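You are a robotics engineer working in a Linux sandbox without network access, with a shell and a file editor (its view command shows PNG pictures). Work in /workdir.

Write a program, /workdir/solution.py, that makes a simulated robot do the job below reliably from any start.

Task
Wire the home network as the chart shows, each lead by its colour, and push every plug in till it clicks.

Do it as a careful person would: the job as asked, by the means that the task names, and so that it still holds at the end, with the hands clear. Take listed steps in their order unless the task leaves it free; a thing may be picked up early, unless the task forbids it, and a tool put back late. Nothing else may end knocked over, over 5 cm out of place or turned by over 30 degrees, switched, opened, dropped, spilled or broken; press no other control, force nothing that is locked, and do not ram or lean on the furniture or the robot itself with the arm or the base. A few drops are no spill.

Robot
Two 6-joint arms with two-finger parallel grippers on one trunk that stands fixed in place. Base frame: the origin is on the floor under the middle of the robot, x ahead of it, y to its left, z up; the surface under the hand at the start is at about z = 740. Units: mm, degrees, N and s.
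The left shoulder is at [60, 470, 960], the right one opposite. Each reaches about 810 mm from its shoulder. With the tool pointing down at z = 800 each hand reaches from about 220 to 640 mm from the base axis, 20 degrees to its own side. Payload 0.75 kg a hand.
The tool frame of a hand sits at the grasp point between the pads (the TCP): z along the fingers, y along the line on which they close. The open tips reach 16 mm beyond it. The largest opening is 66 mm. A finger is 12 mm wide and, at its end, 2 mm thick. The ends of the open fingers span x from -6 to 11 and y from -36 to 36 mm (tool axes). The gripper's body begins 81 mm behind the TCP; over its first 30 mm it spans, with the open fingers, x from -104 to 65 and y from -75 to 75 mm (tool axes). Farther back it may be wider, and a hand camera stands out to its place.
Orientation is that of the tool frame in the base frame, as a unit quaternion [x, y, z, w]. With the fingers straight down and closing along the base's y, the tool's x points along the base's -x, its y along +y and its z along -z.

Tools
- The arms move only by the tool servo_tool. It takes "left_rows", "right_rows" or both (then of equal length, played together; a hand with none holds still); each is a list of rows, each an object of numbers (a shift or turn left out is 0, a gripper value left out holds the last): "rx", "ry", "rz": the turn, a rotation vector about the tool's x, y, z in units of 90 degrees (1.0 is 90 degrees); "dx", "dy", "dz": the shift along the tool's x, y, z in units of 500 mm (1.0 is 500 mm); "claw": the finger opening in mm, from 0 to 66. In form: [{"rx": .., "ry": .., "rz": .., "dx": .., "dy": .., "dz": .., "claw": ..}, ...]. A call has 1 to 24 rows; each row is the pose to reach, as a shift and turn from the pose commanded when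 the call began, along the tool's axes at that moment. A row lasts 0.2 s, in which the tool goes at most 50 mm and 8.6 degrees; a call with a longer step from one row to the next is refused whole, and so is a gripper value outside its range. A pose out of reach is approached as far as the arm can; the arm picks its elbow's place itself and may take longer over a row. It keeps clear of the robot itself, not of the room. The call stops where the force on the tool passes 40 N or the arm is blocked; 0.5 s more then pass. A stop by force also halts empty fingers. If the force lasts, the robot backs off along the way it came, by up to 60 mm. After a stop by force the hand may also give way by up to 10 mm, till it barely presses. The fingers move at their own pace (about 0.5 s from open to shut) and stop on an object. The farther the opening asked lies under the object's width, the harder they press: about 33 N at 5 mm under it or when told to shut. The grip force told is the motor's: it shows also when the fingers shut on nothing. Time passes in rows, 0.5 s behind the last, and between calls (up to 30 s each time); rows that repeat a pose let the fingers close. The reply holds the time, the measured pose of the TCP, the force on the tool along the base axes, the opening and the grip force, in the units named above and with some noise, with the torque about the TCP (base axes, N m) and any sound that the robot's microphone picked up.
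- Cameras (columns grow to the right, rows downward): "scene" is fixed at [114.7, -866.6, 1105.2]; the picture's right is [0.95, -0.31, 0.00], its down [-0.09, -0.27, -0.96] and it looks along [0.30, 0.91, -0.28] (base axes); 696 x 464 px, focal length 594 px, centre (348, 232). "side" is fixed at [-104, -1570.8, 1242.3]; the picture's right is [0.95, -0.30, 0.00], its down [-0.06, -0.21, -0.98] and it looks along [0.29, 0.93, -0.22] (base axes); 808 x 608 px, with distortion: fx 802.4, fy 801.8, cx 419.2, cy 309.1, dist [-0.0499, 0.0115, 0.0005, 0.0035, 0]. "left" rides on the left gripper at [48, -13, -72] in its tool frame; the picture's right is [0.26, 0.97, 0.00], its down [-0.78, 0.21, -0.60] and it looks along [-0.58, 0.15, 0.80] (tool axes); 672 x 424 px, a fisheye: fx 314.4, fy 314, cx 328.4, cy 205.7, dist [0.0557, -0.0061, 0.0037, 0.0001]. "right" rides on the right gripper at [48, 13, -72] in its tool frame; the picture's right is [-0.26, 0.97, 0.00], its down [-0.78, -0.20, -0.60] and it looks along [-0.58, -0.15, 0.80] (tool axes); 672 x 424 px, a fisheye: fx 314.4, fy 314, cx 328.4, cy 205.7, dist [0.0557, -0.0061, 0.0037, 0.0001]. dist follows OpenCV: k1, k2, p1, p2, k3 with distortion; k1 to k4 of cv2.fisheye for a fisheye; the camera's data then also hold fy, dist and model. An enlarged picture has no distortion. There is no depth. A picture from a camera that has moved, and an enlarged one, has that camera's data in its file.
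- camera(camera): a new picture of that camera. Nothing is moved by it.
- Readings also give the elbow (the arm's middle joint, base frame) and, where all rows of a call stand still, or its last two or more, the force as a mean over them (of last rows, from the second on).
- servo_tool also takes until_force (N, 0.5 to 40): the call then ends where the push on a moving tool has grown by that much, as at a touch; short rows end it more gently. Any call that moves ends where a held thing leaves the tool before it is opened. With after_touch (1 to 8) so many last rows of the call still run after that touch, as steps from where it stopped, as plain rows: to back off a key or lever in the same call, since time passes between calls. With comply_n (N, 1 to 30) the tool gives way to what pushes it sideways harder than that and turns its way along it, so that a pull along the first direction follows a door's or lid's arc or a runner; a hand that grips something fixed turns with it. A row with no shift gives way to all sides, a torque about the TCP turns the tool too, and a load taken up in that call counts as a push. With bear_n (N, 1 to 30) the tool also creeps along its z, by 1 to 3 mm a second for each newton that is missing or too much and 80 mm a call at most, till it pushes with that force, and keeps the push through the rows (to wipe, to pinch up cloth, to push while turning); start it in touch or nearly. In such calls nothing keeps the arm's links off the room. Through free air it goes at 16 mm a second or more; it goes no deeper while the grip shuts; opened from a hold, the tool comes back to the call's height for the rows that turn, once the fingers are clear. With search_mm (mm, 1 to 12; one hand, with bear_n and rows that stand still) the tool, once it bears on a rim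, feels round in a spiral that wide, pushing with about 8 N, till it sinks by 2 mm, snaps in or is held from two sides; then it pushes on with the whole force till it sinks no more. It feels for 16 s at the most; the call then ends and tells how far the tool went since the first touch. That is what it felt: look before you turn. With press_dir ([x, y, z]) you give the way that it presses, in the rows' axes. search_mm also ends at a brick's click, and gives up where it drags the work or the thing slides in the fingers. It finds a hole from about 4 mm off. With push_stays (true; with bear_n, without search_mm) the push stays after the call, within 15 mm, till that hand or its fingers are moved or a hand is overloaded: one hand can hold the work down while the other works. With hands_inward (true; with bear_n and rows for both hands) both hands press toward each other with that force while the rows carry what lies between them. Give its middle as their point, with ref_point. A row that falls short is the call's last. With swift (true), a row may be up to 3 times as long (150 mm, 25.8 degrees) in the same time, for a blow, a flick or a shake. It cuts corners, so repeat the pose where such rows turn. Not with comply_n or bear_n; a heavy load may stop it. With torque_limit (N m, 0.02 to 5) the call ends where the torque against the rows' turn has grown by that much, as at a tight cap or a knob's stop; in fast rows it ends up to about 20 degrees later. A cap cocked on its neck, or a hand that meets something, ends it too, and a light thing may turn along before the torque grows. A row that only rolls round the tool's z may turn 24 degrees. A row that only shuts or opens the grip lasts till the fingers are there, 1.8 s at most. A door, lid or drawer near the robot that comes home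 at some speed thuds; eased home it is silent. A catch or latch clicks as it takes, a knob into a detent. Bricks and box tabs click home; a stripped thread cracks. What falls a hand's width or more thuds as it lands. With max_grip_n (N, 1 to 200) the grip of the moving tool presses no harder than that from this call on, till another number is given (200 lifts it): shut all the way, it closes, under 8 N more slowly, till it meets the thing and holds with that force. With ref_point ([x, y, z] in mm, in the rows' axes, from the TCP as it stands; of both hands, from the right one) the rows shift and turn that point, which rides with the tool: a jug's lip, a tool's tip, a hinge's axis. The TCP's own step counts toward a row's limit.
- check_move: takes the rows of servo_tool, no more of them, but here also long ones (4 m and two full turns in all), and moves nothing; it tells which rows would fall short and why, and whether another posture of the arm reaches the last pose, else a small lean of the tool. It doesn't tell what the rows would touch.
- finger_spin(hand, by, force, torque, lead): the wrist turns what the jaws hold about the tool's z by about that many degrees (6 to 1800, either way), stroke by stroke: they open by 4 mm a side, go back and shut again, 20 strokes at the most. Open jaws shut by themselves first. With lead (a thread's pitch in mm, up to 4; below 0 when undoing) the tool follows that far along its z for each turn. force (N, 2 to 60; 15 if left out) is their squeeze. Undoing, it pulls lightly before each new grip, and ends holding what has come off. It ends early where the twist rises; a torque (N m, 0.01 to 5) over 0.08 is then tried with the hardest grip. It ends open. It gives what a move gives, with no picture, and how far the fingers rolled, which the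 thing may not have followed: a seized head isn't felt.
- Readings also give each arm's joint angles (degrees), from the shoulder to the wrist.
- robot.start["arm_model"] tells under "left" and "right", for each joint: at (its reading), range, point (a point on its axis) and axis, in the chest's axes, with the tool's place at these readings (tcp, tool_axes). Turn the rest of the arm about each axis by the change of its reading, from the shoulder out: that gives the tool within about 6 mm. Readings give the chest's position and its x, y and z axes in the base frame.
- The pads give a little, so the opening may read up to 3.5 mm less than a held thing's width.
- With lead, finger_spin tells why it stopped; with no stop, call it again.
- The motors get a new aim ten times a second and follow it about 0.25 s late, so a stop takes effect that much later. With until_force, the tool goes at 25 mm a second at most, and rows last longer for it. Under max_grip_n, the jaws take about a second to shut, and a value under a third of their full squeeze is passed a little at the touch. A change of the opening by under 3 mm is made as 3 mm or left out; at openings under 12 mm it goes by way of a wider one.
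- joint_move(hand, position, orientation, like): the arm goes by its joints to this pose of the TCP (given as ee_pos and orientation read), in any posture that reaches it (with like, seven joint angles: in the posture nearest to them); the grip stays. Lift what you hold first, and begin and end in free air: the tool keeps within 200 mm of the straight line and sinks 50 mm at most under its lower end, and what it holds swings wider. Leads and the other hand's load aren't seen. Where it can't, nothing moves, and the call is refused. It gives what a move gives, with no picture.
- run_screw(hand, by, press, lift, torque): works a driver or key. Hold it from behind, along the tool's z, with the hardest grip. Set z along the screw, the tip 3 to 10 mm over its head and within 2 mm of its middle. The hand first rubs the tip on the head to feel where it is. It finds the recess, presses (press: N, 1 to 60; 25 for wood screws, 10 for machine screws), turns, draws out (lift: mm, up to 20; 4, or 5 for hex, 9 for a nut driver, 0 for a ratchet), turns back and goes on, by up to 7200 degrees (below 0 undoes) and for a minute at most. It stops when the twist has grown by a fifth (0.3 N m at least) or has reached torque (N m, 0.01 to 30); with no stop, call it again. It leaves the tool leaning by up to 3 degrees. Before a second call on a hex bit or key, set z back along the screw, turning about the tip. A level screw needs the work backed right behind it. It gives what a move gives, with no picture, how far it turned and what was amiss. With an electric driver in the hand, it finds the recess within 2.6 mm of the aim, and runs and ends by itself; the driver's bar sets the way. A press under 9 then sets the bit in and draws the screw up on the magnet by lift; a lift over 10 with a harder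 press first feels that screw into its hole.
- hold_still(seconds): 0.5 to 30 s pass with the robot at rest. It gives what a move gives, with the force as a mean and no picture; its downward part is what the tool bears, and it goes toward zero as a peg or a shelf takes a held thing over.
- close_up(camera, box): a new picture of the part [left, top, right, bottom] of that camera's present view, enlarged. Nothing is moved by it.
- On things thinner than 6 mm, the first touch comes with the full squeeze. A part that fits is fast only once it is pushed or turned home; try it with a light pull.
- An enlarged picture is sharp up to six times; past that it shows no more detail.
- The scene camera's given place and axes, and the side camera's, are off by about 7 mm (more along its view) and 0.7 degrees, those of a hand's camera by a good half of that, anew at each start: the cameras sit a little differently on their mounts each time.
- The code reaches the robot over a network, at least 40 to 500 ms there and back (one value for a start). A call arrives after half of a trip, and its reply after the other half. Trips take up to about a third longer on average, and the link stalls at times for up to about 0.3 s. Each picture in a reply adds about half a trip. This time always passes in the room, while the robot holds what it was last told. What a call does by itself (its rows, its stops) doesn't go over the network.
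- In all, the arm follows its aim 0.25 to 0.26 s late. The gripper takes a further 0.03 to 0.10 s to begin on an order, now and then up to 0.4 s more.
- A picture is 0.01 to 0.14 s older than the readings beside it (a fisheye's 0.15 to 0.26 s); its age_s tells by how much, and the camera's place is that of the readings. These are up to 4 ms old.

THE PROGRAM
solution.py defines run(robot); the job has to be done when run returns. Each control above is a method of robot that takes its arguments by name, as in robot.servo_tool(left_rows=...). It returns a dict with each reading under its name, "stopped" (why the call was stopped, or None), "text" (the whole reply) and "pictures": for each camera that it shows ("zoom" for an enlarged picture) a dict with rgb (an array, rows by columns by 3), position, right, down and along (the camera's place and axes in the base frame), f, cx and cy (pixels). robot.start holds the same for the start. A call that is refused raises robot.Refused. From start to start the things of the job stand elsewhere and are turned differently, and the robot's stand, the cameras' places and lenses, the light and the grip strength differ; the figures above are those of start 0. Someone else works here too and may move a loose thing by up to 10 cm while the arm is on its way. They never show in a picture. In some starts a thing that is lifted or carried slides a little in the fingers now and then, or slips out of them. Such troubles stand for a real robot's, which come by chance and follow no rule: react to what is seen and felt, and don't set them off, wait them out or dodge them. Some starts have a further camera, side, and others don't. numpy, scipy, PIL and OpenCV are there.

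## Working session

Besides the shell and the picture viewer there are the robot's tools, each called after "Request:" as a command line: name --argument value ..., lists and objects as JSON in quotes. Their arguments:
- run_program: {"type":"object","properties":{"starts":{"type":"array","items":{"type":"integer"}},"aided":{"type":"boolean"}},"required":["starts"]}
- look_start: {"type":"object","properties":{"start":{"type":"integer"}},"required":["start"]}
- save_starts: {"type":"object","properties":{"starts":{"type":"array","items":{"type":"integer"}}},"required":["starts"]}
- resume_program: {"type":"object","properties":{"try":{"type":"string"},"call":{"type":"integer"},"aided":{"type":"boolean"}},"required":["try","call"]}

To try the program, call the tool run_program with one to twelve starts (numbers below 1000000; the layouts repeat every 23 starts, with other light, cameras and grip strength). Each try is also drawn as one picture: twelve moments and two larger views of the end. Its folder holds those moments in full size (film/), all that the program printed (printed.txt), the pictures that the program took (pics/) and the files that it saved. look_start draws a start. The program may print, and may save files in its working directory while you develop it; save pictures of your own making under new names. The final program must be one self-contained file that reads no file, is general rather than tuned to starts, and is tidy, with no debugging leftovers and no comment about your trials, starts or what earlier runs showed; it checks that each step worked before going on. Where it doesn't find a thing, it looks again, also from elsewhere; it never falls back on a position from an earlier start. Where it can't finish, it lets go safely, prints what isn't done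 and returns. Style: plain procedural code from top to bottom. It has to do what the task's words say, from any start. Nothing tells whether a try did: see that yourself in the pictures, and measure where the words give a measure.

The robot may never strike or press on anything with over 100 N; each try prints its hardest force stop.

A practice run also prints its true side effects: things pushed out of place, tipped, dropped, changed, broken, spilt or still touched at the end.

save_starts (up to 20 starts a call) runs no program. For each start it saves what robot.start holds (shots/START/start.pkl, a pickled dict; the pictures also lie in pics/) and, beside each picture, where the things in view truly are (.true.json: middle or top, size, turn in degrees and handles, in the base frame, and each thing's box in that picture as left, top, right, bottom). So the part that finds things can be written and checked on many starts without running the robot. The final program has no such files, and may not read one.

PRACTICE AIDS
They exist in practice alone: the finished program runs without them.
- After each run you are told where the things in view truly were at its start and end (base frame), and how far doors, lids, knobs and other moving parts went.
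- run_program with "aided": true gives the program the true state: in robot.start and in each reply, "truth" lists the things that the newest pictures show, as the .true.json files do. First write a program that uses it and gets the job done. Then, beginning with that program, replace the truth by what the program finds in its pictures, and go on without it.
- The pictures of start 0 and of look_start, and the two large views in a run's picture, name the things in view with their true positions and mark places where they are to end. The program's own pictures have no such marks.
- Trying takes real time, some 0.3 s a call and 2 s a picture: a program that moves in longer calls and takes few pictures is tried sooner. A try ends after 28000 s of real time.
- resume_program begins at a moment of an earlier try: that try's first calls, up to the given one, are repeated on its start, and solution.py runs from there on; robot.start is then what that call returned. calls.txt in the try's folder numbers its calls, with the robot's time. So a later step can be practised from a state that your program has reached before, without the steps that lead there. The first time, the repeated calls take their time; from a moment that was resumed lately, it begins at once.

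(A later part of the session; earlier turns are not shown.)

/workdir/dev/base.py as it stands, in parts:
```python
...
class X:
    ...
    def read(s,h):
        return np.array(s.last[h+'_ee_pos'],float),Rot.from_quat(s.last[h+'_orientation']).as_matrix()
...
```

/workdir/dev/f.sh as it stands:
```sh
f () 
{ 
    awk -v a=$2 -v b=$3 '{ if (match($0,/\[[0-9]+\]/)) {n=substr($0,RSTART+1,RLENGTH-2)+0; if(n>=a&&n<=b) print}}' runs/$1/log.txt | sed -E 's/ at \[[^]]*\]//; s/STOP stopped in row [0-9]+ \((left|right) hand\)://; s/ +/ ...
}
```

```bash
cd /workdir && cat src/h_plan.py; ls runs | tail -15; ls dev
```

```text
# The plan is made on a table of lead ends: row k holds x, y and heading of the plug that belongs in socket k, and
# the last row the white lead's fixed end. over[a, b] tells whether lead a lies on lead b. An end is moved to one of
# the SPOTS or, as the place after the last spot, into its socket. The search handles many states at once.
CORD_LENGTH = 363.0
HOMES = np.array([[-BODY_FRONT, y, 0] for y in SOCKETS[:, 1]] + [[-BOOT_END - 5, 360, 0]])
SPOTS = np.array([[x, y, 0] for y in range(-460, 301, 20) for x in (-60, -85, -110, -135)], float)
SPOTS_PER_BAND = 12
HEADINGS = np.arange(-60, 61, 15)
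IN_SOCKET = len(SPOTS)
TABLE_EDGE = 240.0
MOVE_COST, HOOK_COST = 1.5, 6.0
BEAM = 500


def pose_at(end):
    return turn(Z * end[2]), np.r_[end[:2], BODY_HALF]


def as_complex(places):
    return (places[..., 0] + 1j * places[..., 1]).astype(np.complex64)


def lead_path(end, other):
    """About where a lead with these two ends lies."""
    plugs = np.stack([end, other], -2)
    back = -np.exp(1j * np.radians(plugs[..., 2]))
    boot = as_complex(plugs) - BOOT_END * back
    handle = boot + 0.573 * np.sqrt(np.maximum(CORD_LENGTH ** 2 - abs(np.diff(boot)) ** 2, 0)) * back
    t = np.linspace(0, 1, 22)
    cord = boot @ [(1 - t) ** 3, t ** 3] + handle @ [3 * t * (1 - t) ** 2, 3 * t * t * (1 - t)]
    return np.concatenate([as_complex(plugs)[..., :1], cord, as_complex(plugs)[..., 1:]], -1).astype(np.complex64)


def traced(path, points):
    """A lead's path, bent onto the points of the table where the lead is seen."""
    if len(points) < 20:
        return path
    orders = np.arange(1, 6)
    bends = np.pad(np.sin(np.pi * np.linspace(0, 1, len(path) - 2)[:, None] * orders), ((1, 1), (0, 0)))
    shares = np.r_[np.full(len(points), len(path) / len(points)), np.ones(len(path))]
    bent = path
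    for reach in np.geomspace(200, 20, 16):
        apart = abs(points[:, None] - bent)
        rows, targets = np.r_[apart.argmin(1), np.arange(len(path))], np.r_[points, points[apart.argmin(0)]]
        weighted = bends[rows].T * shares / (1 + (abs(targets - bent[rows]) / reach) ** 2)
        bent = path + bends @ np.linalg.solve(weighted @ bends[rows] + np.diag(orders ** 4) * (reach / 300) ** 2,
                                              weighted @ (targets - path[rows]))
    return bent.astype(np.complex64)


def distances(places, paths):
    """From each place to each lead's path."""
    return abs(places[..., None, None] - paths[..., None, :, :]).min(-1)


def enclosed(places, paths):
    """Whether each place lies inside each lead's loop, whose open side reaches up to the row."""
    places, paths = places[..., None, None], paths[..., None, :, :]
    beside = paths.imag > places.imag
    behind = (paths.real[..., 1:] + paths.real[..., :-1]) / 2 < places.real
    return np.logical_xor.reduce((beside[..., 1:] != beside[..., :-1]) & behind, axis=-1)


def clutter(apart, lead):
    """What it costs to grip a plug of a lead, at these distances from all leads."""
    own = np.arange(len(COLOURS)) == np.asarray(lead)[..., None]
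    return 3 * np.exp(-(np.where(own, np.inf, apart).min(-1) / 26) ** 2)


def misfit(job, socket, place, other):
    """What it costs that an end at place comes too near to crossing its lead's other end, or too far from it."""
    d = as_complex(place - other)
    excess = [(65 - d.imag * job["side"][socket]) / 20, (abs(d) - 250) / 35, (abs(d.real) - 100) / 25]
    return (np.maximum(excess, 0) ** 2).sum(0)


def natural_heading(job, socket, place, other):
    """How a loose end at place is turned outward by its cord."""
    d, side = as_complex(place - other), job["side"][socket]
    return np.clip(0.23 * (abs(d) - 120) - 0.5 * np.degrees(np.arctan2(d.real, abs(d.imag))), -15, 60) * side


def tangle(job, states, socket, inside):
    """What it costs to carry an end to each place while other leads lie on its own: across them, it hooks them.

    inside tells for each state, place and lead whether the place is enclosed by the lead.
    """
    own, y = job["lead"][socket], states["ends"][:, None, :, 1]
    crossed = inside != enclosed(as_complex(states["ends"][:, socket, None]), states["paths"])
    passed = (job["places"][socket, :, 1, None] - y) * (y - y[..., socket, None]) > 0
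    return (((0.5 + HOOK_COST * crossed) * states["over"][:, None, :, own]).sum(2)
            + 0.2 * HOOK_COST * (passed & states["over"][:, None, job["lead"], own]).sum(2))


def pick(states, rows):
    return {key: value[rows] for key, value in states.items()}


def after_moves(job, states, socket, place, cost):
    """Change each state by its move."""
    rows, other, own = np.arange(len(socket)), job["mate"][socket], job["lead"][socket]
    ends, over = states["ends"], states["over"]
    ends[rows, socket] = job["places"][socket, place]
    states["place"][rows, socket], states["weight"][rows, socket], states["askew"][rows, socket] = place, 1, 0
    for a, b in ((socket, other), (other, socket)):
        loose = states["place"][rows, a] != IN_SOCKET
        ends[rows, a, 2] = natural_heading(job, a, ends[rows, a], ends[rows, b]) * loose
        states["reach"][rows, a] = job["lift"][a, states["place"][rows, a], states["place"][rows, b]]
    states["paths"][rows, own] = path = lead_path(ends[rows, socket], ends[rows, other])
    apart = distances(path, states["paths"]).min(1)
    apart[rows, own] = np.inf
    over[rows, :, own] &= apart < 28
    over[rows, own] = over[rows, own] & (apart < 28) | (apart < 16) & ~over[rows, :, own]
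    return dict(states, cost=states["cost"] + cost, moves=np.hstack([states["moves"], np.c_[socket, place]]))


def work_left(job, states):
    """A guess at the cost of finishing. It also notes how far each plug is covered."""
    mate, lead, ends, paths = job["mate"], job["lead"], as_complex(states["ends"]), states["paths"]
    loose = states["place"] != IN_SOCKET
    states["covered"] = clutter(distances(ends, paths), lead) * states["weight"]
    crossed = enclosed(ends, paths) != enclosed(as_complex(HOMES), paths[..., [0, 12, -1]])
    movable = np.stack([loose[:, lead == k].any(1) for k in range(len(COLOURS))], 1)[:, None]
    in_way = (crossed * states["over"][:, :, lead].swapaxes(1, 2) * np.where(movable, 1.3, 1.3 * HOOK_COST)).sum(2)
    alone = (states["reach"] + job["finishing"][np.arange(len(mate)), states["place"][:, mate]]).min(2)
    alone = np.minimum(alone, alone[:, mate]) / (1 + loose[:, mate])
    return np.where(loose, alone + 0.7 * states["covered"] + in_way, 0).sum(1)


def moves_to_try(job, states, delays):
    """Each loose end into its socket, or onto the best spot in each band of the table: state, socket, place, cost."""
    apart, moves = distances(as_complex(SPOTS), states["paths"]), []
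    inside = enclosed(as_complex(np.vstack([SPOTS, HOMES])), states["paths"])
    for k, places in enumerate(job["places"][:-1]):
        end, other = states["ends"][:, k, None], states["ends"][:, job["mate"][k], None]
        other_place = states["place"][:, job["mate"][k]]
        cost = (states["reach"][:, k, None] + job["lay"][k]).min(2) + states["covered"][:, k, None] + delays[k]
        cost[:, :-1] += clutter(apart, job["lead"][k]) + job["visits"][k]
        cost[:, -1] += states["askew"][:, k]
        wrong = misfit(job, k, places, other)
        wrong[other_place == IN_SOCKET, -1] = 0
        needless = (abs(as_complex(places - end)) < 35) & (states["askew"][:, k] + states["reach"][:, k].min(1) < 1)[:, None]
        hooks = tangle(job, states, k, inside[:, np.r_[:IN_SOCKET, IN_SOCKET + k]])
        cost += MOVE_COST + wrong + hooks + 3 * needless
        cost[states["place"][:, k] == IN_SOCKET] = np.inf
        merit = cost + job["left"][k][:, other_place].T
        best = merit[:, :-1].reshape(len(cost), -1, SPOTS_PER_BAND).argmin(2) + np.arange(0, IN_SOCKET, SPOTS_PER_BAND)
        best = np.c_[best, np.full(len(cost), IN_SOCKET)]
        merit = np.take_along_axis(merit - np.minimum(hooks, hooks[:, -1:]), best, 1)
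        rows, bands = np.nonzero(merit < np.minimum(merit.min(1, keepdims=True) + 3.5, 60))
        moves.append((rows, np.full(len(rows), k), best[rows, bands], cost[rows, best[rows, bands]]))
    return [np.concatenate(column) for column in zip(*moves)]


def plan_moves(job, state, delays):
    """The moves (socket, place) of the cheapest way to finish that a beam search finds.

    delays holds for each socket what it costs in addition to move its plug first.
    """
    beam = {key: np.array([value]) for key, value in state.items()}
    work_left(job, beam)
    best_cost, best_moves = np.inf, []
    for depth in range(24):
        rows, socket, place, cost = moves_to_try(job, beam, np.zeros(len(delays)) if depth else delays)
        if not len(rows):
            break
        states = after_moves(job, pick(beam, rows), socket, place, cost)
        left = work_left(job, states)
        order = np.argsort(states["cost"] + left)
        done = order[left[order] == 0]
        if len(done) and states["cost"][done[0]] < best_cost:
            best_cost, best_moves = states["cost"][done[0]], states["moves"][done[0]]
        elif depth == 0:
            best_moves = states["moves"][order[0]]
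        order = order[(states["cost"] + left)[order] < best_cost]
        kinds = np.c_[states["place"] // 10, states["over"].reshape(len(rows), -1)].astype(np.uint8)[order]
        if not len(order):
            break
        beam = pick(states, order[np.sort(np.unique(kinds, axis=0, return_index=True)[1])[:BEAM]])
    return np.reshape(best_moves, (-1, 2)).astype(int)


def reach_cost(hand, plug_pose, pitch, backward=False):
    tool = chain(level(plug_pose), grip_pose(BEST_GRIP, pitch, backward))
    return strain(hand, tool) + 0.3 * strain(hand, hover_pose(tool))


def socket_cost(hand, socket, pitch):
    return 1.5 * strain(hand, chain(seated(socket), grip_pose(BEST_GRIP, pitch))) + abs(pitch - 25) / 60


def reach_costs(hands):
    """For each of the HEADINGS, each spot and each hand, how awkward it is to grip a plug there."""
    costs = np.array([[[min(reach_cost(hand, pose_at(spot + yaw * Z), pitch) for pitch in PITCHES) for hand in hands]
                       for spot in SPOTS] for yaw in HEADINGS])
    costs = np.minimum(costs, costs[len(HEADINGS) // 2] + 8)
    return gaussian_filter1d(np.minimum(costs, 99), 0.6, axis=0, mode="nearest")


def add_lead_costs(job, hands):
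    """Work out what it costs to lift an end, to lay it, and to finish its lead were that alone on the table.

    lift: by an end, its place, the other end's place and the hand. lay: by an end, its place and the hand.
    left: by an end, its place and the other's place. finishing: by the gripped end, the other's place and the hand.
    """
    places, costs, count = job["places"], reach_costs(hands), IN_SOCKET + 1
    job["lift"] = lift = np.full((len(HOMES), count, count, 2), np.inf)
    job["lay"] = lay = np.zeros((len(HOMES), count, 2))
    job["left"] = left = np.zeros((len(HOMES), count, count))
    job["finishing"] = finishing = np.full((len(HOMES), count, 2), 30.0)
    overhang = np.maximum(0, TABLE_EDGE + 170 + hands[0]["shift"][0] - SPOTS[:, :1])
    for k in range(len(SOCKETS)):
        yaw = natural_heading(job, k, SPOTS[:, None], places[job["mate"][k]])
        lift[k, :-1] = costs[abs(yaw[..., None] - HEADINGS).argmin(2), np.arange(IN_SOCKET)[:, None]]
        lay[k, :-1] = costs[len(HEADINGS) // 2 + job["side"][k]] + overhang / 100 + 0.15 * (SPOTS[:, :1] > -80)
        lay[k, -1] = [socket_cost(hand, k, seat_pitch(hand, k)) for hand in hands]
    for k in list(range(len(SOCKETS))) * 5:
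        other = job["mate"][k]
        left[k] = np.minimum(lift[k] + finishing[k], (lift[other] + finishing[other]).swapaxes(0, 1)).min(2)
        total = left[k] + misfit(job, k, places[k][:, None], places[other])
        left[k, -1, -1] = total[-1, -1] = 0
        finishing[k] = np.minimum(MOVE_COST + (total[..., None] + lay[k][:, None]).min(0), 30)


def make_job(hands, wiring):
    """All that is kept from step to step; its lists have an entry for each socket."""
    count = len(SOCKETS)
    mate, lead = np.zeros(len(HOMES), int), np.zeros(len(HOMES), int)
    for number, colour in enumerate(COLOURS):
        pair = (wiring[colour] + [count])[:2]
        mate[pair], lead[pair] = pair[::-1], number
    job = {"wiring": wiring, "mate": mate, "lead": lead, "side": np.sign(HOMES[:, 1] - HOMES[mate, 1]).astype(int),
           "places": np.array([np.vstack([SPOTS, home]) for home in HOMES]), "ends": HOMES.copy(), "filled": [],
           "visits": np.zeros((count, len(SPOTS))), "failures": [0] * count, "misses": [0] * count,
           "snags": [0] * count, "drags": [0] * count, "doubtful": [False] * count}
    add_lead_costs(job, hands)
    return job


021_start4
022_start5
023_start5
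024_start5
025_start5
026_start5
027_start15
027_start17
027_start18
027_start21
027_start22
027_start28
027_start30
027_start31
027_start32
base.py
brief.sh
c_stat.py
cam.py
debug.py
e1.py
e2.py
e3.py
edge.py
errmodel.py
exp.py
f.sh
fingerba.py
kin.py
last.py
mont.py
plot.py
plugba.py
resume.sh
row.py
rowba.pkl
rowba.py
rowba2.pkl
rowba2.py
rowdata.pkl
show.py
sum.py
t_coarse.py
t_det.py
t_fix.py
t_head.py
t_held.py
t_lineup.py
t_loc.py
t_moves.py
t_over.py
t_over2.py
t_plan.py
t_push.py
t_trace.py
tlib.py
v_col.py
v_held.py
v_loc.py
v_steps.py
x_push.py
x_push2.py
x_push3.py
x_push4.py
```

```bash
cd /workdir && source dev/f.sh; f 027_start17 675 720 190; echo ------; f 027_start28 560 580 190; echo -----; f 027_start28 630 690 190
```

```text
 [676] look pic 185 left False (19, 0.66) [-524.8 -86.7 -740.9] [ 1.8 -0.6 -2.3]
 [676] held True <[-34.3 240.6 32.6] [ 0.1 -0.2 0. ]> TRUE [-34. 240. 32.] h0.0 t89
 [676] < fit_to_insert True
 [676] > enter left 0 0
 [677] . l d [6.6 0.1 0.6] nose [ -6.7 240.3 33.3] [ 0.1 -0.2 0. ] F [-2.7 1.4 0. ] gap 13.9 
 [678] . l d [3.3 0.3 0.2] nose [ -3.9 240.4 34.3] [ 0.1 -0.2 0. ] F [-3.1 0.1 0.7] gap 13.9 
 [679] . l d [ 1.3 0.2 -0.4] nose [ -2.5 240.4 32.9] [ 0.1 -0.2 0. ] F [-2.7 1.3 0. ] gap 13.9 
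 [680] . l d [0. 0.2 0.4] nose [ -3. 239.7 32.4] [ 0.1 -0.2 0. ] F [-2.3 0.4 -0.2] gap 13.9 
 [681] . l d [0.5 0.7 0.7] nose [ -2. 242.4 33.5] [ 0.1 -0.2 0. ] F [-3.8 0.9 0.5] gap 13.9 
 [682] . l d [-0.4 -1.2 0.1] nose [ -1.7 241. 35.5] [ 0.1 -0.1 0. ] F [-2. 1.4 0. ] gap 13.9 
 [683] . l d [-0.7 -0.2 -1.1] nose [ -2.6 240.5 32.8] [ 0.1 -0.2 0. ] F [-2.2 1.9 1.2] gap 13.9 
 [684] . l d [0.1 0.1 0.5] nose [ -3. 240.2 33.1] [ 0.1 -0.2 0. ] F [-3.1 1.7 0.6] gap 13.9 
 [685] . l d [0.5 0.3 0.3] nose [ -2.6 241.1 33.8] [ 0.1 -0.2 0. ] F [-3. 1. 1.4] gap 13.9 
 [686] . l d [ 7.6 0. -0.1] nose [ 1.6 240.3 33.3] [0.2 0.4 0.1] F [-11. 2.7 6.2] gap 13.9 
 [687] . l d [ 3.4 0. -0. ] nose [ 3. 240. 32.6] [0.3 0.7 0.4] F [-13.5 3.2 8.6] gap 13.9 
 [687] < enter True
 [687] > push_home left
 [688] . l d [1.6 2.8 3.1] nose [ 3. 240.1 32.6] [ 0.4 1. -0.3] F [-11.6 3. 5.4] gap 13.9 
 [689] . l d [7.1 3.8 7.9] nose [ 2.9 240.1 32.8] [ 0.8 1.9 -0.7] F [-10.8 -0.5 -6.1] gap 13.9 
 [690] . l d [-0.1 2.4 -4.4] nose [ 4.2 239.9 32.5] [0.1 1.1 0.8] F [-15.4 -0.3 3.5] gap 13.9 
 [691] . l d [ 6.7 -0.4 8.1] nose [ 4.2 239.9 32.6] [ 0.5 1.2 -0. ] F [-14.3 -0.1 -2.8] gap 13.9 
 [691] > unload left
 [692] . l d [-12.9 -4.1 -11.4] nose [ 5.6 240.3 31.6] [ 0.1 -0.5 0.7] F [-10.4 -0.2 9. ] gap 13.9 
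 [693] . l d [-3.3 -5.1 2.8] nose [ 5.4 240.2 31.8] [ 0.3 -0.7 0.8] F [-3.4 -1.1 1.9] gap 13.9 
 [693] < unload None
 [693] < push_home False
 [693] > unload left
 [693] < unload None
 [694] . l d [-27.4 -0.3 -0.1] nose [-19.3 242.9 31.8] [ 0.3 -0.8 1.4] F [ 2.8 -0.6 -2.7] gap 13.9 
 [695] . l d [-0.6 -2.1 1.6] nose [-20.5 238. 41.7] [-0.7 -1. -0.3] F [-3. 0. 0.6] gap 13.9 
 [696] . l d [ 0.8 1.7 -8.3] nose [-19.4 238.1 34.4] [-0.8 -1.1 -0.3] F [-2.2 1.6 -0.3] gap 13.9 
 [697] . l d [-0.4 1.6 -0.9] nose [-20.3 240.5 32.9] [ 0. -0.1 -0.1] F [-2.5 1. 0.2] gap 13.9 
 [699] look pic 187 left False (21, 0.75) [-524.8 -86.7 -740.9] [ 1.8 -0.6 -2.3]
 [699] held True <[-41.1 240.6 32.7] [-0. 1.5 -0.7]> TRUE [-41. 240. 33.] h0.0 t87
 [699] < fit_to_insert True
 [699] > enter left 0 1
 [700] . l d [12.7 0.9 1.3] nose [ -7.2 242.4 32.2] [-0. 1.6 -0.7] F [-2.9 0.2 1.3] gap 13.9 
 [701] . l d [ 3.8 -0.6 1.3] nose [ -3.6 241.8 34.8] [-0. 1.6 -0.7] F [-2.8 0.3 0.8] gap 13.9 
 [702] . l d [ 8.6 0. -0.1] nose [ 1.4 240. 34. ] [ 0.1 2.2 -0.7] F [-8.6 3.3 4.2] gap 13.9 
 [703] . l d [ 3.6 0. -0. ] nose [ 3.1 239.8 33. ] [ 0.1 2.5 -0.7] F [-13.7 2.1 7.5] gap 13.9 
 [703] < enter True
 [703] > push_home left
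 [704] . l d [0.5 1.3 2.2] nose [ 3.1 239.8 33.1] [ 0.2 2.6 -0.9] F [-10.9 2.2 5. ] gap 13.9 
 [705] . l d [7.2 2.8 8. ] nose [ 3.1 239.7 33.3] [ 0.6 3.7 -1.1] F [-10.9 -0.6 -3.8] gap 13.9 
 [706] . l d [ 1.1 1.9 -2.3] nose [ 4.4 239.7 33.1] [ 0.1 3.1 -0.5] F [-15.6 1.6 4.1] gap 13.9 
 [707] . l d [7.4 2.4 8.2] nose [ 4.3 239.7 33.2] [ 0.3 3.1 -0.8] F [-15.3 -0.6 -2.7] gap 13.9 
 [708] . l d [ 2.9 2.1 -0.5] nose [ 4.4 239.7 33.3] [ 0.3 3.1 -1.1] F [-17.5 -0.6 -2.9] gap 13.9 
 [709] . l d [6.1 1.5 4.4] nose [ 4.6 239.8 33.2] [ 0.3 3.1 -1.2] F [-24. -0.2 -4.3] gap 13.9 
 [710] . l d [-0.7 2. -4.1] nose [ 6.7 239.9 33.4] [ 0.1 2.5 -0.5] F [-23.7 0.8 0.6] gap 13.9 
 [711] . l d [6.8 2.4 6.1] nose [ 6.9 239.8 33.4] [ 0.1 3.1 -1. ] F [-26.2 -0.1 -4.4] gap 13.9 
 [712] . l d [-0.1 2.4 -3.8] nose [ 9.1 239.9 33.2] [-0.1 2.4 -1. ] F [-27.9 -0.4 0.5] gap 13.9 ['heard: snap'] 
 [712] > unload left
 [713] . l d [-21.5 -9.5 -17.1] nose [ 10.1 240.5 32.7] [-0.5 -1.1 -0.5] F [-13.5 -1. 9.7] gap 13.9 
 [714] . l d [-5.6 -7.6 1.9] nose [ 9.8 240.5 32.9] [-0.2 -1.3 -0.2] F [-4.4 -1.5 3. ] gap 13.9 
 [714] < unload None
 [714] < push_home True
 [714] < insert True
 [714] > unload left
 [714] < unload None
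 [715] . l d [0. 0. 0.] nose [ 12. 245.7 33.6] [-0.7 -1.7 1.7] F [ 0.5 0.4 -0.3] gap 31.9 
 [716] . l d [-17.6 0. 60.1] F [-0.9 0.1 -2.2] gap 31.9 
[716] < move_plug True
[717] . l d [-0. 0. 20.1] F [ 1.5 -0.4 -1.7] gap 31.9 
[718] . l d [-142.5 -20.5 200.2] F [ 0.2 -0.6 -0.4] gap 31.9 
[719] . l d [0. 0. 0.] F [-1.1 0.3 -1.8] gap 65.9 
[719] > view_seat left 0 white [1,2,5,8,6,3,4,7,0]
 [720] . l d [228.9 25.9 -78.6] F [-2.3 0.6 1.6] gap 65.9 
------
 [560] . r d [ 0. -0. 36.7] nose [ -21.6 -136.9 65.1] [-0.4 9.1 0.8] F [ 1.4 1.9 -2.4] gap 13.9 
 [561] . r d [-18.2 160.4 -11.2] nose [-50.8 23.8 59.8] [-0.1 -0.6 0.4] F [-2. -4. 1.7] gap 13.9 
 [563] look pic 147 right True (121, 0.77) [-528.2 4.8 -746.5] [ 3.4 4. -3.4]
 [563] held True <[-72.1 20.3 54.9] [-0.6 11.2 0.3]> TRUE [-75. 20. 57.] h-1.0 t90
 [563] < fit_to_insert True
 [564] . r d [ 37. 4.6 -16.9] nose [-12.6 24.6 36.2] [ 0.2 -0.1 -0.1] F [-2.1 -3.1 2.1] gap 13.9 
 [565] . r d [-0.4 0.4 -3.2] nose [-12.1 24.4 32.2] [ 0.2 -0.1 -0.1] F [-1.4 -2.9 2.3] gap 13.9 
 [567] look pic 149 right True (44, 0.75) [-526.2 1.4 -747.9] [ 3.3 4.1 -3.8]
 [567] held True <[-34. 21. 30.8] [ 0.1 -0. -0.6]> TRUE [-37. 20. 33.] h-1.0 t101
 [567] < fit_to_insert True
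 [567] > enter right 3 0
 [568] . r d [3.6 2.3 1.7] nose [-7.5 23.7 33.3] [-0.1 -0. -1. ] F [-1.9 -4. 1.3] gap 13.9 
 [569] . r d [4.1 0.2 0.2] nose [-2.8 23.5 33.5] [ 0. -0. -0.9] F [-2.6 -4.1 1. ] gap 13.9 
 [570] . r d [ 7.8 0. -0. ] nose [ 2.5 27. 33.4] [ 0. 0.1 -0.6] F [-3.5 -4.7 1.6] gap 13.9 
 [570] < enter True
 [570] > push_home right
 [571] . r d [ 19.9 -16.4 -1.2] nose [ 2.3 31. 26.5] [-0.1 0.5 1.5] F [-6.2 0.8 1.1] gap 13.9 
 [572] . r d [17.7 -6.5 10.9] nose [ 2.3 32.4 28.6] [0.1 1.6 0.8] F [-17. -9.2 -1.4] gap 13.9 
 [573] . r d [ 10. -18.2 -12.7] nose [ 2. 33.3 29.2] [ 1. -0.5 1.2] F [-17.3 0.5 0.1] gap 13.9 
 [574] . r d [ 6.7 -0.9 6.5] nose [ 2.5 32.7 29.4] [-0.4 0.5 0.2] F [-19.5 -4.1 -0.7] gap 13.9 
 [574] > unload right
 [575] . r d [-38.1 20.6 -16.3] nose [ 3.2 23.6 29. ] [-0.2 -1.3 -3. ] F [-4. 1.6 2.9] gap 13.9 
 [575] < unload None
 [575] < push_home False
 [575] > unload right
 [575] < unload None
 [576] . r d [-25.2 1.4 0. ] nose [ 0.5 0.8 22.6] [-0.1 -1.2 -6.3] F [2.7 3.5 4.1] gap 13.9 
 [577] . r d [-13.6 20.4 11. ] nose [-9. -1.5 17.5] [-1.2 -0.4 -5.5] F [-1.7 -1.9 1.1] gap 13.9 the force on the tool passed its limit at 40 N (the readings are from after the 
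 [577] < insert False
 [577] > put_down right <[-67. 10. 7.5] [0. 0. 0.]> 27.61
 [578] . r d [-34.5 4.4 16.6] nose [-43.7 6.2 19.7] [-1.1 0.2 0.2] F [ 1.9 4.3 -2.5] gap 13.9 
 [579] . r d [ 0.6 3.8 13.7] nose [-43.5 8.8 32.8] [-1.3 0.3 0.4] F [ 1. 2.1 -2.5] gap 13.9 
 [580] . r d [ 0.8 2.2 -24.4] nose [-41.2 13.5 25.3] [ 1. -0.5 -0.3] F [-2.4 -3.7 0.9] gap 13.9 
-----
 [630] . l d [ 30.8 1.3 -29.9] nose [-12.1 235.6 42.7] [-0.5 -0.9 0.1] F [-2.7 1.2 0.4] gap 13.9 
 [631] . l d [-0.8 4.3 -9.3] nose [-13.1 241.8 32.9] [-0.7 -0.5 -0.1] F [-1.7 1.9 1.3] gap 13.9 
 [632] . l d [ 0.2 -2. 0.3] nose [-12.5 239. 33.9] [-0.5 -0.7 -0.2] F [-2.8 2.1 0.5] gap 13.9 
 [634] look pic 165 left False (29, 0.97) [-527. 14.5 -738. ] [-2.8 0.6 3.4]
 [634] held True <[-33.6 239. 33.5] [-0.5 -0.6 -0.2]> TRUE [-34. 239. 32.] h0.0 t92
 [634] < fit_to_insert True
 [634] > enter left 0 0
 [635] . l d [ 5.9 1.4 -0.1] nose [ -6.7 239.7 34. ] [-0.5 -0.7 -0.1] F [-2.5 1.4 0.2] gap 13.9 
 [636] . l d [ 3.4 0.9 -0.3] nose [ -3.2 240.1 33. ] [-0.5 -0.5 -0.1] F [-1.8 2.5 0.8] gap 13.9 
 [637] . l d [0.6 0.6 0.3] nose [ -2.7 242.4 34.5] [-0.5 -0.5 -0.1] F [-2.2 1.4 0.4] gap 13.9 
 [638] . l d [ 0.1 -1. -0.6] nose [ -2.8 240.3 33.6] [-0.5 -0.5 -0.1] F [-2.3 1.5 0.6] gap 13.9 
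 [639] . l d [ 7.8 0.1 -0. ] nose [ 1.5 239.4 34.1] [-0.5 -0.2 0.4] F [-12.5 5.9 9.4] gap 13.9 
 [640] . l d [ 3.5 0. -0. ] nose [ 3.1 239.5 33.4] [-0.3 0.2 0.4] F [-17.3 8.4 10.6] gap 13.9 
 [640] < enter True
 [640] > push_home left
 [641] . l d [1.9 7.4 2.3] nose [ 3.2 239.4 33.1] [-0.2 0.4 -0.4] F [-13.5 1.9 9.5] gap 13.9 
 [642] . l d [6.5 0.6 9.4] nose [ 2.8 239.3 33.4] [-0. 1. -0.6] F [-9. 2. -6.2] gap 13.9 
 [643] . l d [ 4. 10. -5.7] nose [ 4. 238.8 33.2] [-0.6 0. -0. ] F [-19.8 1.3 6.6] gap 13.9 
 [644] . l d [ 6. -0.6 9.4] nose [ 3.6 239. 33.5] [ 0. 1.1 -0.4] F [-14.6 0. -8.1] gap 13.9 
 [644] > unload left
 [645] . l d [-18.8 -6.4 -18.6] nose [ 4.3 239.2 33.4] [-1.1 -1.4 0.8] F [-5.9 -1.1 9.4] gap 13.9 
 [646] . l d [-1.2 -8.3 7.8] nose [ 3.8 239.4 33.8] [-0.9 -1.1 1. ] F [ 4.1 -3.8 -8.2] gap 13.9 
 [647] . l d [-2.6 -1.7 -5.9] nose [ 4.2 239.5 33.7] [-0.9 -1.4 1.5] F [-4.3 1.6 2.3] gap 13.9 
 [647] < unload None
 [647] < push_home False
 [647] > unload left
 [647] < unload None
 [648] . l d [-26.2 -0.3 0.2] nose [-20.2 246.2 23.3] [-0.2 -0.8 2.1] F [ 1.9 -2.9 -1.7] gap 13.9 
 [649] . l d [ 0.2 -5.2 10.1] nose [-21.8 236.7 42.3] [-0.6 -0.5 0. ] F [-2.3 1.9 0.6] gap 13.9 
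 [650] . l d [ 1.9 3.2 -9.1] nose [-19.8 240.6 34. ] [-0.5 -0.7 -0.1] F [-2. 1.4 0.9] gap 13.9 
 [652] look pic 167 left False (27, 0.87) [-527. 14.5 -738. ] [-2.8 0.6 3.4]
 [652] held True <[-40.9 240.6 33.7] [-0.6 -1.1 -0. ]> TRUE [-41. 241. 32.] h0.0 t93
 [652] < fit_to_insert True
 [652] > enter left 0 1
 [653] . l d [12.5 1.1 0.1] nose [ -7.2 240.4 34.2] [-0.6 -1. 0.1] F [-2.8 1.9 0.2] gap 13.9 
 [654] . l d [3.8 1.3 0.1] nose [ -3.7 241.3 33.9] [-0.6 -1. 0.1] F [-2.2 1.7 0.6] gap 13.9 
 [655] . l d [1.1 0.6 0.3] nose [ -2.5 242.2 34.9] [-0.6 -1. 0.1] F [-2.9 1.6 0.4] gap 13.9 
 [656] . l d [ 7.5 -0. -0. ] nose [ 0.9 239.7 34. ] [-0.5 -0.8 -0. ] F [-9.2 4.4 4.8] gap 13.9 
 [657] . l d [ 4.1 0. -0. ] nose [ 2.5 239.5 33.9] [-0.4 -0.5 0.3] F [-13.5 6.2 7.6] gap 13.9 
 [657] < enter True
 [657] > push_home left
 [658] . l d [2.8 6.6 1.8] nose [ 2.5 239.3 33.6] [-0.1 -0.2 -0.7] F [-12.7 3.4 7.8] gap 13.9 
 [659] . l d [8. 3.5 9.3] nose [ 2.4 239.3 33.7] [-0.4 0.3 -0.7] F [-11.4 1.9 0.2] gap 13.9 
 [660] . l d [5.1 6.7 0. ] nose [ 2.7 239.1 33.8] [-0.2 0.3 -0.4] F [-15.9 0.7 -2.4] gap 13.9 
 [661] . l d [4.3 3.4 2.1] nose [ 4.1 239.2 34. ] [-0.8 -0.3 0.7] F [-18.1 -0.9 -3.9] gap 13.9 
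 [661] > unload left
 [662] . l d [-20.6 -10.9 -15.7] nose [ 4.8 239.4 34. ] [-1.3 -3. 1.4] F [-9. -1.2 9.1] gap 13.9 
 [663] . l d [ -4.6 -10.1 5.7] nose [ 4.5 239.7 34.3] [-1. -2.8 1.6] F [ 4.5 -3.3 -6.7] gap 13.9 
 [664] . l d [-1.1 -1.1 -4.1] nose [ 4.6 239.8 34.3] [-1.1 -3.1 2. ] F [ 2.4 -1.2 -2.9] gap 13.9 
 [664] < unload None
 [664] < push_home False
 [664] > unload left
 [664] < unload None
 [665] . l d [-26.5 -0.5 0.3] nose [-21.9 245.3 25.8] [-0.8 -2.3 3. ] F [ 3.6 -1.1 -2.6] gap 13.9 
 [666] . l d [ 9.3 -4.6 8. ] nose [-14.6 236.6 42.9] [-0.6 -0.6 -0.2] F [-2.4 1.2 0.8] gap 13.9 
 [667] . l d [ 1.7 3.2 -9.6] nose [-13.6 240.5 32.1] [-0.6 -0.6 -0.2] F [-2.4 2.2 0.8] gap 13.9 
 [669] look pic 169 left False (24, 0.83) [-527. 14.5 -738. ] [-2.8 0.6 3.4]
 [669] held True <[-34.5 240.6 32.1] [-0.6 -0.1 -0.4]> TRUE [-34. 241. 30.] h-1.0 t91
 [669] < fit_to_insert True
 [669] > enter left 0 2
 [670] . l d [ 6.8 -0.2 1.5] nose [ -5.6 239.3 34.4] [-0.6 -0.1 -0.4] F [-2.2 1.9 0.4] gap 13.9 
 [671] . l d [2.4 0.6 0.1] nose [ -3.9 240.3 34.9] [-0.6 -0.1 -0.4] F [-2.9 2.4 0.9] gap 13.9 
 [672] . l d [ 8.9 0.1 -0.1] nose [ 1.3 240. 34.4] [-0.5 0.4 0.2] F [-12. 6.5 8.1] gap 13.9 
 [673] . l d [ 3.7 0. -0. ] nose [ 2.9 239.4 33.6] [-0.5 0.6 0.3] F [-16.1 6.3 11.1] gap 13.9 
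 [673] < enter True
 [673] > push_home left
 [674] . l d [2.2 4.4 4.1] nose [ 2.8 239.3 33.5] [-0.2 0.9 -0.4] F [-13.1 5.2 8.1] gap 13.9 
 [675] . l d [8.7 6. 8.6] nose [ 2.6 239.1 33.8] [ 0.3 1.6 -1.1] F [-11.4 1.8 -4.8] gap 13.9 
 [676] . l d [ 2.3 8. -5.5] nose [ 4.3 238.9 33.1] [-0.9 0.3 0.1] F [-20.8 2.6 8.4] gap 13.9 
 [677] . l d [5.7 1. 8.5] nose [ 4.3 239.2 33.7] [-0.3 1.5 -0.6] F [-13. -0.3 -8.5] gap 13.9 
 [678] . l d [ 3.6 7. -4.8] nose [ 6.7 238.9 33.6] [-0.6 0.3 -0.1] F [-16.4 -2.3 -4.1] gap 13.9 ['heard: snap'] 
 [678] > unload left
 [679] . l d [-19.8 -12.6 -14.4] nose [ 7.5 239.6 34. ] [-1.1 -2.2 1.2] F [-8.6 -1. 10.6] gap 13.9 
 [680] . l d [ -3.1 -10.1 7.7] nose [ 6.9 239.8 34.3] [-0.9 -1.8 1.6] F [ 5.8 -3.1 -10. ] gap 13.9 
 [681] . l d [-1.6 1. -7.3] nose [ 7.2 239.8 34.3] [-1. -2.2 1.9] F [-0.8 -2.2 1.5] gap 13.9 
 [681] < unload None
 [681] < push_home True
 [681] < insert True
 [681] > unload left
 [681] < unload None
 [682] . l d [0. 0. 0.] nose [ 9.6 244.5 34.2] [-1.2 -2.2 3. ] F [ 0.6 -0.8 -0.4] gap 31.9 
 [683] . l d [-16.7 -1. 60.4] F [ 0.9 -0.5 -1.8] gap 31.9 
[683] < move_plug True
[684] . l d [ 0. 0.1 29.3] F [ 0. -0.1 -2. ] gap 31.9 
[685] . l d [-112.9 99.9 205.9] F [ 1.1 -1.3 0.2] gap 31.9 
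[686] . l d [0. 0. 0.] F [ 2.7 -0.4 0.6] gap 65.8 
 [687] . r d [ 7.1 280.3 4.7] F [-1.3 -3.2 -1.4] gap 65.8 
 [688] . r d [10.9 1. 21.8] F [-1.6 -3.5 -1.2] gap 65.8 
 [689] look pic 171 right True (108, 1.0) [-536. 17. -739.8] [ 3.9 3.1 -1.6]
 [690] . r d [ 8. -141.1 -8. ] F [2.5 2.1 0.2] gap 65.8 
```

```bash
cd /workdir && source dev/f.sh; python3 dev/sum.py 027; f 027_start18 535 552 200; echo ------; f 027_start18 636 648 200; echo -----; f 027_start18 750 762 200; echo ----; f 027_start32 908 926 200
```

```text
027_start15: rA(-85,-240) gA(-85,-20) wB! rB(-85,-160) yB! UNFIT@226 INS@226 bA(-85,-360) yB! gA(-60,140) yA! rB! bB(-110,-120) bA! rA! bB(-110,20) bB! gA(-110,-80) gB!<T2.9>[1.5] gA![1.8] UNFIT@894 INS@894 gA! | calls 995 cpu 373
027_start17: yB! gA(-85,40) yA! rB! rA! bB(-110,-60) gB(-85,140) bA! bB! gA(-110,-120) gB! gA! wB! NOCLICK@693 | calls 750 cpu 256
027_start18: wB! gA(-85,-80) gB! yB! yA![3.9] UNFIT@276 INS@276 gA! rB! bB(-85,-140) bA(-85,-200) bB! STOP@548 bA! rA!<T2.2>[3.2] STOP@645 rA!<T2.2>[3.7] INS@689 yA! STOP@759 rA! | calls 854 cpu 286
027_start21: rA(-110,-300) wB! yB! gB(-110,60) yA(-85,120) rB! bA(-85,-400) gA(-85,-180) gB! gA! bB(-85,-120) bA! bB(-110,20) rA! bB! rim UNFIT@745 INS@745 yA! bB! | calls 916 cpu 325
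027_start22: wB! rB! yB! bB(-110,-120) rA! bA(-60,-240) yA(-85,140) bB(-110,-60) bA! gA(-110,-100) bB(-110,20) bB! gB! gA![2.5] UNFIT@698 INS@698 yA! gA! | calls 854 cpu 288
027_start28: yA(-110,-40) yB! rB(-60,0) gA(-110,40) rB! bB(-110,-120) yA! bA! gB(-135,120)[3.2] rA! bB! NOCLICK@575 STOP@577 INS@577 wB! NOCLICK@647 NOCLICK@664 gA(-110,-100) gB! gA! bB! | calls 969 cpu 314
027_start30: rA(-60,-300)[1.3] rB(-60,-240) wB! yB! yA(-60,100) bB(-85,-40) rB! rA! bA![1.6] UNFIT@451 INS@451 bB! gA(-110,-80) yA(-85,-60) gB![1.9] yA! gA! bA! | calls 871 cpu 340
027_start31: wB! gB(-85,120) yB(-110,80) gA(-110,-120) yA(-85,20) gB(-135,140) yB! rB! yA(-60,140) gA(-85,40) bA(-85,-280) bB(-110,-20) rA(-60,-240) bA! rA! gA(-135,-120) yA(-85,-60) gB! yA! gA! bB! | calls 998 cpu 432
027_start32: bB(-85,-80) bA! wB! yB! rB! yA(-85,120) rA! gB(-135,80) gB(-110,160) gA(-110,-100)[2.4] CORD@501 gA(-110,-100) bB(-110,20) DRAGT@574 bB! gB! yA! gA!<T6.5>[3.5] DRAGT@784 gA![3.4] CORD@821 CLOSE[] gA![2.3] STOP@918 INS@918 STOP@922 PUT@922 gA! | calls 1025 cpu 365
 [535] . l d [ 2.9 2.4 -3.1] nose [-14.4 24.8 32.4] [-0.1 -0.4 0.1] F [-1.4 2. 0.9] gap 13.8 
 [537] look pic 141 left True (52, 0.72) [-481.3 -98.4 -739.4] [ 3.2 -1.5 -6.8]
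 [537] held True <[-39. 24.8 31.7] [-0.2 -0.9 0.3]> TRUE [-39. 24. 32.] h1.0 t90
 [537] < fit_to_insert True
 [537] > enter left 3 0
 [538] . l d [8.1 0.7 0.9] nose [-6.2 28.2 33.4] [-0.2 -0.9 0.3] F [-1.8 3.2 0.7] gap 13.8 
 [539] . l d [ 2.8 -1.6 0.1] nose [-3.6 26.3 34.1] [-0.2 -0.9 0.3] F [-2.1 2.5 0.3] gap 13.8 
 [540] . l d [ 8.6 -0. -0. ] nose [ 2.7 25.1 32.9] [-0.3 -0.8 0.2] F [-4.6 3.9 2.8] gap 13.8 
 [540] < enter True
 [540] > push_home left
 [541] . l d [9.8 9. 1.3] nose [ 6.7 25.1 32.7] [-0.4 -0.7 -0.7] F [-6.3 0.3 5. ] gap 13.8 
 [542] . l d [13.9 2. 12.1] nose [ 7. 24.4 32.5] [ 0.7 0.4 -1.8] F [-9.4 0.8 0.6] gap 13.8 
 [543] . l d [9.1 7.5 1. ] nose [ 7.9 24.6 33.1] [-0.7 0.1 -0.4] F [-15.1 0.4 -4. ] gap 13.8 
 [544] . l d [5.8 4.6 0.5] nose [ 9.1 24.8 33.4] [-0.8 -0.5 -0.7] F [-15.7 -1.9 -6.2] gap 13.8 
 [545] . l d [ 3.9 6. -5.8] nose [11.5 25. 33.4] [-0.8 -1.6 -0.5] F [-13. -3.4 -4.2] gap 13.8 
 [546] . l d [8.4 1.9 3.8] nose [11.3 24.8 33. ] [ 0.1 -0.6 -0.4] F [-16.5 -0.8 -1.7] gap 13.8 
 [547] . l d [ 8.9 6.9 -0.2] nose [11.6 24.6 33. ] [ 0. -0.5 -0.5] F [-21.8 -1.2 1.4] gap 13.8 
 [548] . l d [11.6 2.3 9.1] nose [12.3 25.3 33.4] [ 0.2 -0.2 -0.5] F [-0.8 1.1 -1.5] gap 13.8 the arm was blocked; the commanded pose is now the measured one ['heard: snap'] 
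 [548] > unload left
 [548] < unload None
 [548] < push_home True
 [548] < insert True
 [548] > unload left
 [548] < unload None
 [549] . l d [0. 0. 0.] nose [12.4 25.5 33.7] [ 0.2 -0.3 -0.5] F [-0.7 1.4 0.1] gap 31.8 
 [550] . l d [-17.7 -0.6 60.1] F [ 2. -3.4 -1.8] gap 31.8 
[550] < move_plug True
[551] . l d [ 0.1 -0.2 24.6] F [ 0.6 -0.2 -2.4] gap 31.8 
[552] . l d [ -3.6 171.2 216.6] F [ 1.8 -2.5 0.2] gap 31.8 
------
 [636] . r d [0. 0. 0.] F [-2. -2. 0.8] gap 29.7 
 [637] . r d [ 18.7 -12.4 -29.4] F [-0.4 -1.2 0.7] gap 29.7 
 [638] . r d [-0.3 -2.4 -2.9] F [-0.4 0. 1. ] gap 29.7 
 [639] . r d [-3.2 -2.8 -1. ] F [0.1 0.2 1.5] gap 29.7 
 [640] . r d [-0.1 1.3 -0.8] F [-0.8 -0.1 1.5] gap 29.7 
 [642] . r d [ 2.2 1.2 -18.6] F [-1.1 -1. 1.5] gap 29.7 
 [643] . r d [ 0. 0. -2.5] F [-0.5 0.6 0.5] gap 29.7 
 [643] > unload right
 [643] < unload None
 [644] . r d [0. 0. 0.] F [-0.1 -1.2 3.6] gap 14.1 
 [644] < close_on True
 [645] . r d [-0.1 -0.1 36. ] nose [ -97.2 -264.1 7.9] [ 0.3 -1.1 -38.7] F [0.3 1.2 0.1] gap 14.1 the force on the tool passed its limit at 40 N (the readings are from after the 
 [645] < pick_up False
[645] < move_plug False
[646] . r d [0. 0. 0.] nose [ -97.3 -264.2 7.9] [ 0.3 -1.1 -38.7] F [0.5 1. 0.1] gap 14.1 
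[647] . r d [0. 0. 5.] nose [ -98.3 -265.4 7.9] [ 0.1 -0.9 -38.7] F [ 0.8 1.2 -2.3] gap 14.1 
[647] > unload right
[647] < unload None
[648] . r d [0. 0. 0.] nose [ -98.6 -265.7 8.1] [ -0.3 -0.7 -38.3] F [ 0.4 1.1 -1.6] gap 27.9 
-----
 [750] . l d [ 7.8 0. -0. ] nose [ 3. 75.2 34.2] [-0.1 0.1 0.2] F [-5.8 4. 4.4] gap 13.8 
 [750] < enter True
 [750] > push_home left
 [751] . l d [7.8 6.9 2.5] nose [ 6. 75.3 33.7] [ 0.2 0.4 -1. ] F [-4.3 0.1 2.7] gap 13.8 
 [752] . l d [12.5 3.2 9.4] nose [ 6.2 75. 33.5] [ 0.1 1.5 -0.7] F [-8.7 0.4 -5.4] gap 13.8 
 [753] . l d [ 5.6 8. -4.1] nose [ 7.4 74.9 33.9] [-0.2 -0.2 -0.7] F [-16.2 0.2 -0.3] gap 13.8 
 [754] . l d [5.4 1.5 4. ] nose [ 7.5 74.8 33.7] [ 0.1 0.5 -0.7] F [-14.3 0.4 -2.1] gap 13.8 
 [755] . l d [ 7.5 7. -0.7] nose [ 7.7 74.7 33.5] [ 0.1 0.5 -0.7] F [-19.2 -2. 0.1] gap 13.8 
 [756] . l d [7.6 0.1 6.7] nose [ 8.4 74.9 33.2] [ 0.1 0.5 -0.2] F [-21.4 -1.4 -6.2] gap 13.8 
 [757] . l d [ 2.3 4.8 -5.3] nose [11.5 74.9 33. ] [-0.2 -0.4 -0.2] F [-18.1 -2.8 -2.2] gap 13.8 
 [758] . l d [8.5 0.9 5.6] nose [12.3 74.8 32.6] [ 0. 0.8 -0.4] F [-21.5 -1.6 -5.6] gap 13.8 
 [759] . l d [ 5. 5.8 -3.5] nose [13.4 75.5 33.1] [-0.2 0.1 0.2] F [-2.8 1.8 3.7] gap 13.8 the arm was blocked; the commanded pose is now the measured one ['heard: snap'] 
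 [759] > unload left
 [759] < unload None
 [759] < push_home True
 [759] < insert True
 [759] > unload left
 [759] < unload None
 [760] . l d [0. 0. 0.] nose [13.4 74.8 32.9] [-0.4 0.2 0.1] F [-0.6 -0.7 0.1] gap 31.8 
 [761] . l d [-17.3 -0.8 60.2] F [-0.3 0. -1.9] gap 31.8 
[761] < move_plug True
[762] . l d [ 0.1 -0.1 22.8] F [-0.1 -0.1 -1.7] gap 31.8 
----
 [908] . r d [ 14.6 -12.2 -31.5] F [-2. -1.4 1.7] gap 29.9 
 [909] . r d [0. 2.5 0.1] F [-1.9 -2.3 1.2] gap 29.9 
 [911] . r d [ -0.1 0.4 -19.4] F [-2.8 -1.7 1. ] gap 29.9 
 [912] . r d [-0. -0. -3.4] F [-1.1 -2. 1.5] gap 29.9 
 [912] > unload right
 [912] < unload None
 [913] . r d [0. 0. 0.] F [-1.8 -2.5 1.2] gap 13.9 
 [913] < close_on True
 [914] . r d [ 0.5 0.6 36. ] nose [ -63. -205.6 25.4] [ -1.2 1.9 -37.7] F [ 6.7 3.6 -6.5] gap 13.9 
 [914] < pick_up True
 [915] held True <[ -82.9 -190.4 26.4] [ -0.9 2.5 -37.6]> TRUE [ -84. -190. 28.] h-38.0 t87
 [915] < carries_cord False
 [915] > insert right 7 [6,0,1,5,8,3,4,2]
 [916] . r d [ 0.4 0.3 41.8] nose [ -71.3 -202.1 64.4] [ -1.4 2.9 -37.7] F [ 0.7 -0.5 -4.6] gap 13.9 
 [917] . r d [ 78.9 -58.6 -8.9] nose [ -54.6 -237.9 68.9] [ 2.3 -1. 4.4] F [ 12. 22.9 -16.6] gap 14.1 
 [918] . r d [ 10.9 -44.3 -7.9] nose [ -61.8 -229.9 68.1] [ 3. -1.2 5.8] F [ 5.8 8.8 -9.4] gap 13.9 the force on the tool passed its limit at 42 N (the readings are from after the 
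 [918] < insert False
 [918] > put_down right <[-133.4 -183.7 7.5] [ 0. 0. -39.7]> 79.23
 [919] . r d [ 7.4 64.8 0.4] nose [ -93.9 -230.7 64.6] [ -1.5 -0.7 -41.8] F [ 7.7 -4.4 -5.4] gap 13.9 
 [920] . r d [-20.2 31.7 2.7] nose [-100.9 -222.2 65.9] [ -2.7 -1.1 -44.5] F [ 9.7 -12.4 -4.4] gap 13.9 
 [921] . r d [-16.5 21.7 -30.4] nose [-106. -204.6 38.3] [ 0.3 -0.3 -41.3] F [ 12.1 -11.4 -0.5] gap 13.9 
 [922] . r d [-9.2 5.3 -4.7] nose [-102.3 -210.1 35. ] [ 0.2 -0.7 -42.4] F [ 3.3 1.9 -0.6] gap 13.9 the arm was blocked; the commanded pose is now the measured one 
 [922] < put_down False
[922] < move_plug False
[923] . r d [0. 0. 0.] nose [-102.2 -210. 35.1] [ 0.3 -0.8 -42.4] F [ 3.9 0.6 -0.7] gap 13.9 
[924] . r d [ 0.1 0. -22.2] nose [-100.9 -209.1 18. ] [ 0.5 -1. -42.1] F [ 2.7 -0.9 1.3] gap 13.9 
[924] > unload right
[924] < unload None
[925] . r d [0. 0. 0.] nose [-100.7 -207.2 18.1] [ 1. -1. -42.1] F [4. 1.3 2.2] gap 27.0 
[926] . r d [ 1.5 1.6 60. ] F [ 0.6 -0.3 -1.1] gap 27.9 
```

```bash
cd /workdir && cat > dev/t_ph.py <<'EOF'
import re,glob,sys,numpy as np
np.set_printoptions(precision=1,suppress=True,linewidth=220)
def vec(s): return np.array([float(x) for x in s.split()])
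rows=[]
for f in [f for a in sys.argv[1:] for f in sorted(glob.glob(f'/workdir/runs/{a}*/log.txt'))]:
    L=open(f).read().split('\n'); last=None; sock=None
    for i,l in enumerate(L):
        m=re.search(r'nose \[([^\]]*)\]',l)
        if m: last=vec(m[1])
        if '> enter' in l: sock=int(l.split()[4])
        if '> push_home' in l:
            st=last; N=[]; F=[]
            for k in L[i+1:]:
                if '> unload' in k: break
                N.append(vec(re.search(r'nose \[([^\]]*)\]',k)[1])); F.append(vec(re.search(r'F \[([^\]]*)\]',k)[1]))
            ok=next(k for k in L[i+1:] if '< push_home' in k).split()[-1]
            N=np.array(N).reshape(-1,3)
            drift=np.linalg.norm(N[:,1:]-st[1:],axis=1) if len(N) else np.zeros(1)
            rows.append((f.split('/')[-2],re.search(r'\[(\d+)\]',l)[1],sock,ok,st[0],N[:,0],drift.max(),drift))
for r in rows:
    if r[3]=='False' or r[6]>2.0 or r[2]==0 or len(r[5])>8: print(r[0],r[1],r[2],r[3],r[4],r[5],'drift',round(r[6],1), r[7] if r[6]>2 else '')
print(len(rows), np.percentile([r[6] for r in rows if r[3]=='True'],[50,90,99,100]))
EOF
python3 dev/t_ph.py 019 020 021 022 023 024 025 026 027; ls runs
```

```text
027_start15 139 0 True 2.7 [3.2 3.  4.9 4.7 8.4] drift 0.7 
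027_start17 265 8 True 2.7 [ 4.9  4.9  7.   7.2  7.4  7.8 10.1 10.1 15. ] drift 1.6 
027_start17 687 0 False 3.0 [3.  2.9 4.2 4.2] drift 0.2 
027_start17 703 0 True 3.1 [3.1 3.1 4.4 4.3 4.4 4.6 6.7 6.9 9.1] drift 0.4 
027_start18 57 0 True 2.4 [2.4 2.6 5.4 5.5 7.5] drift 0.5 
027_start18 750 2 True 3.0 [ 6.   6.2  7.4  7.5  7.7  8.4 11.5 12.3 13.4] drift 1.6 
027_start21 101 0 True 2.4 [2.8 3.  4.5 5.  8.5] drift 0.5 
027_start22 59 0 True 3.2 [3.2 3.  6.7] drift 0.4 
027_start28 570 3 False 2.5 [2.3 2.3 2.  2.5] drift 8.0 [8.  7.2 7.6 7. ]
027_start28 640 0 False 3.1 [3.2 2.8 4.  3.6] drift 0.7 
027_start28 657 0 False 2.5 [2.5 2.4 2.7 4.1] drift 0.4 
027_start28 673 0 True 2.9 [2.8 2.6 4.3 4.3 6.7] drift 0.7 
027_start28 776 4 True 2.3 [ 2.3  4.2  5.5  7.7 10.  12.2] drift 2.6 [2.6 1.5 1.7 0.1 1.6 1. ]
027_start30 140 0 True 3.2 [3.5 3.8 8.7] drift 0.5 
027_start30 395 8 True 2.9 [ 3.3  3.4  5.3  5.2  6.7  7.1  7.   7.5 11.8] drift 1.0 
027_start31 54 0 True 2.3 [3.1 3.4 5.8 6.1 9.4] drift 0.4 
027_start32 161 0 True 2.6 [3.  4.4 8.  8.6] drift 1.2 
027_start32 277 5 True 3.9 [ 6.8  7.2 10.7] drift 2.0 [1.5 1.6 2. ]
85 [0.8 1.6 2.1 2.6]
003_start0
004_start0
005_start1
005_start11
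005_start16
005_start20
005_start3
005_start6
006_start0
007_start0
008_start0
009_start0
010_start0
011_start0
011_start10
011_start3
011_start34
012_start0
013_start0
014_start1
014_start2
014_start7
015_start0
015_start1
015_start10
015_start11
015_start12
015_start14
015_start19
015_start20
015_start3
015_start7
015_start8
015_start9
016_start1
016_start11
016_start19
016_start20
016_start8
016_start9
017_start13
017_start4
017_start5
017_start7
017_start8
017_start9
018_start4
019_start4
020_start4
021_start4
022_start5
023_start5
024_start5
025_start5
026_start5
027_start15
027_start17
027_start18
027_start21
027_start22
027_start28
027_start30
027_start31
027_start32
```

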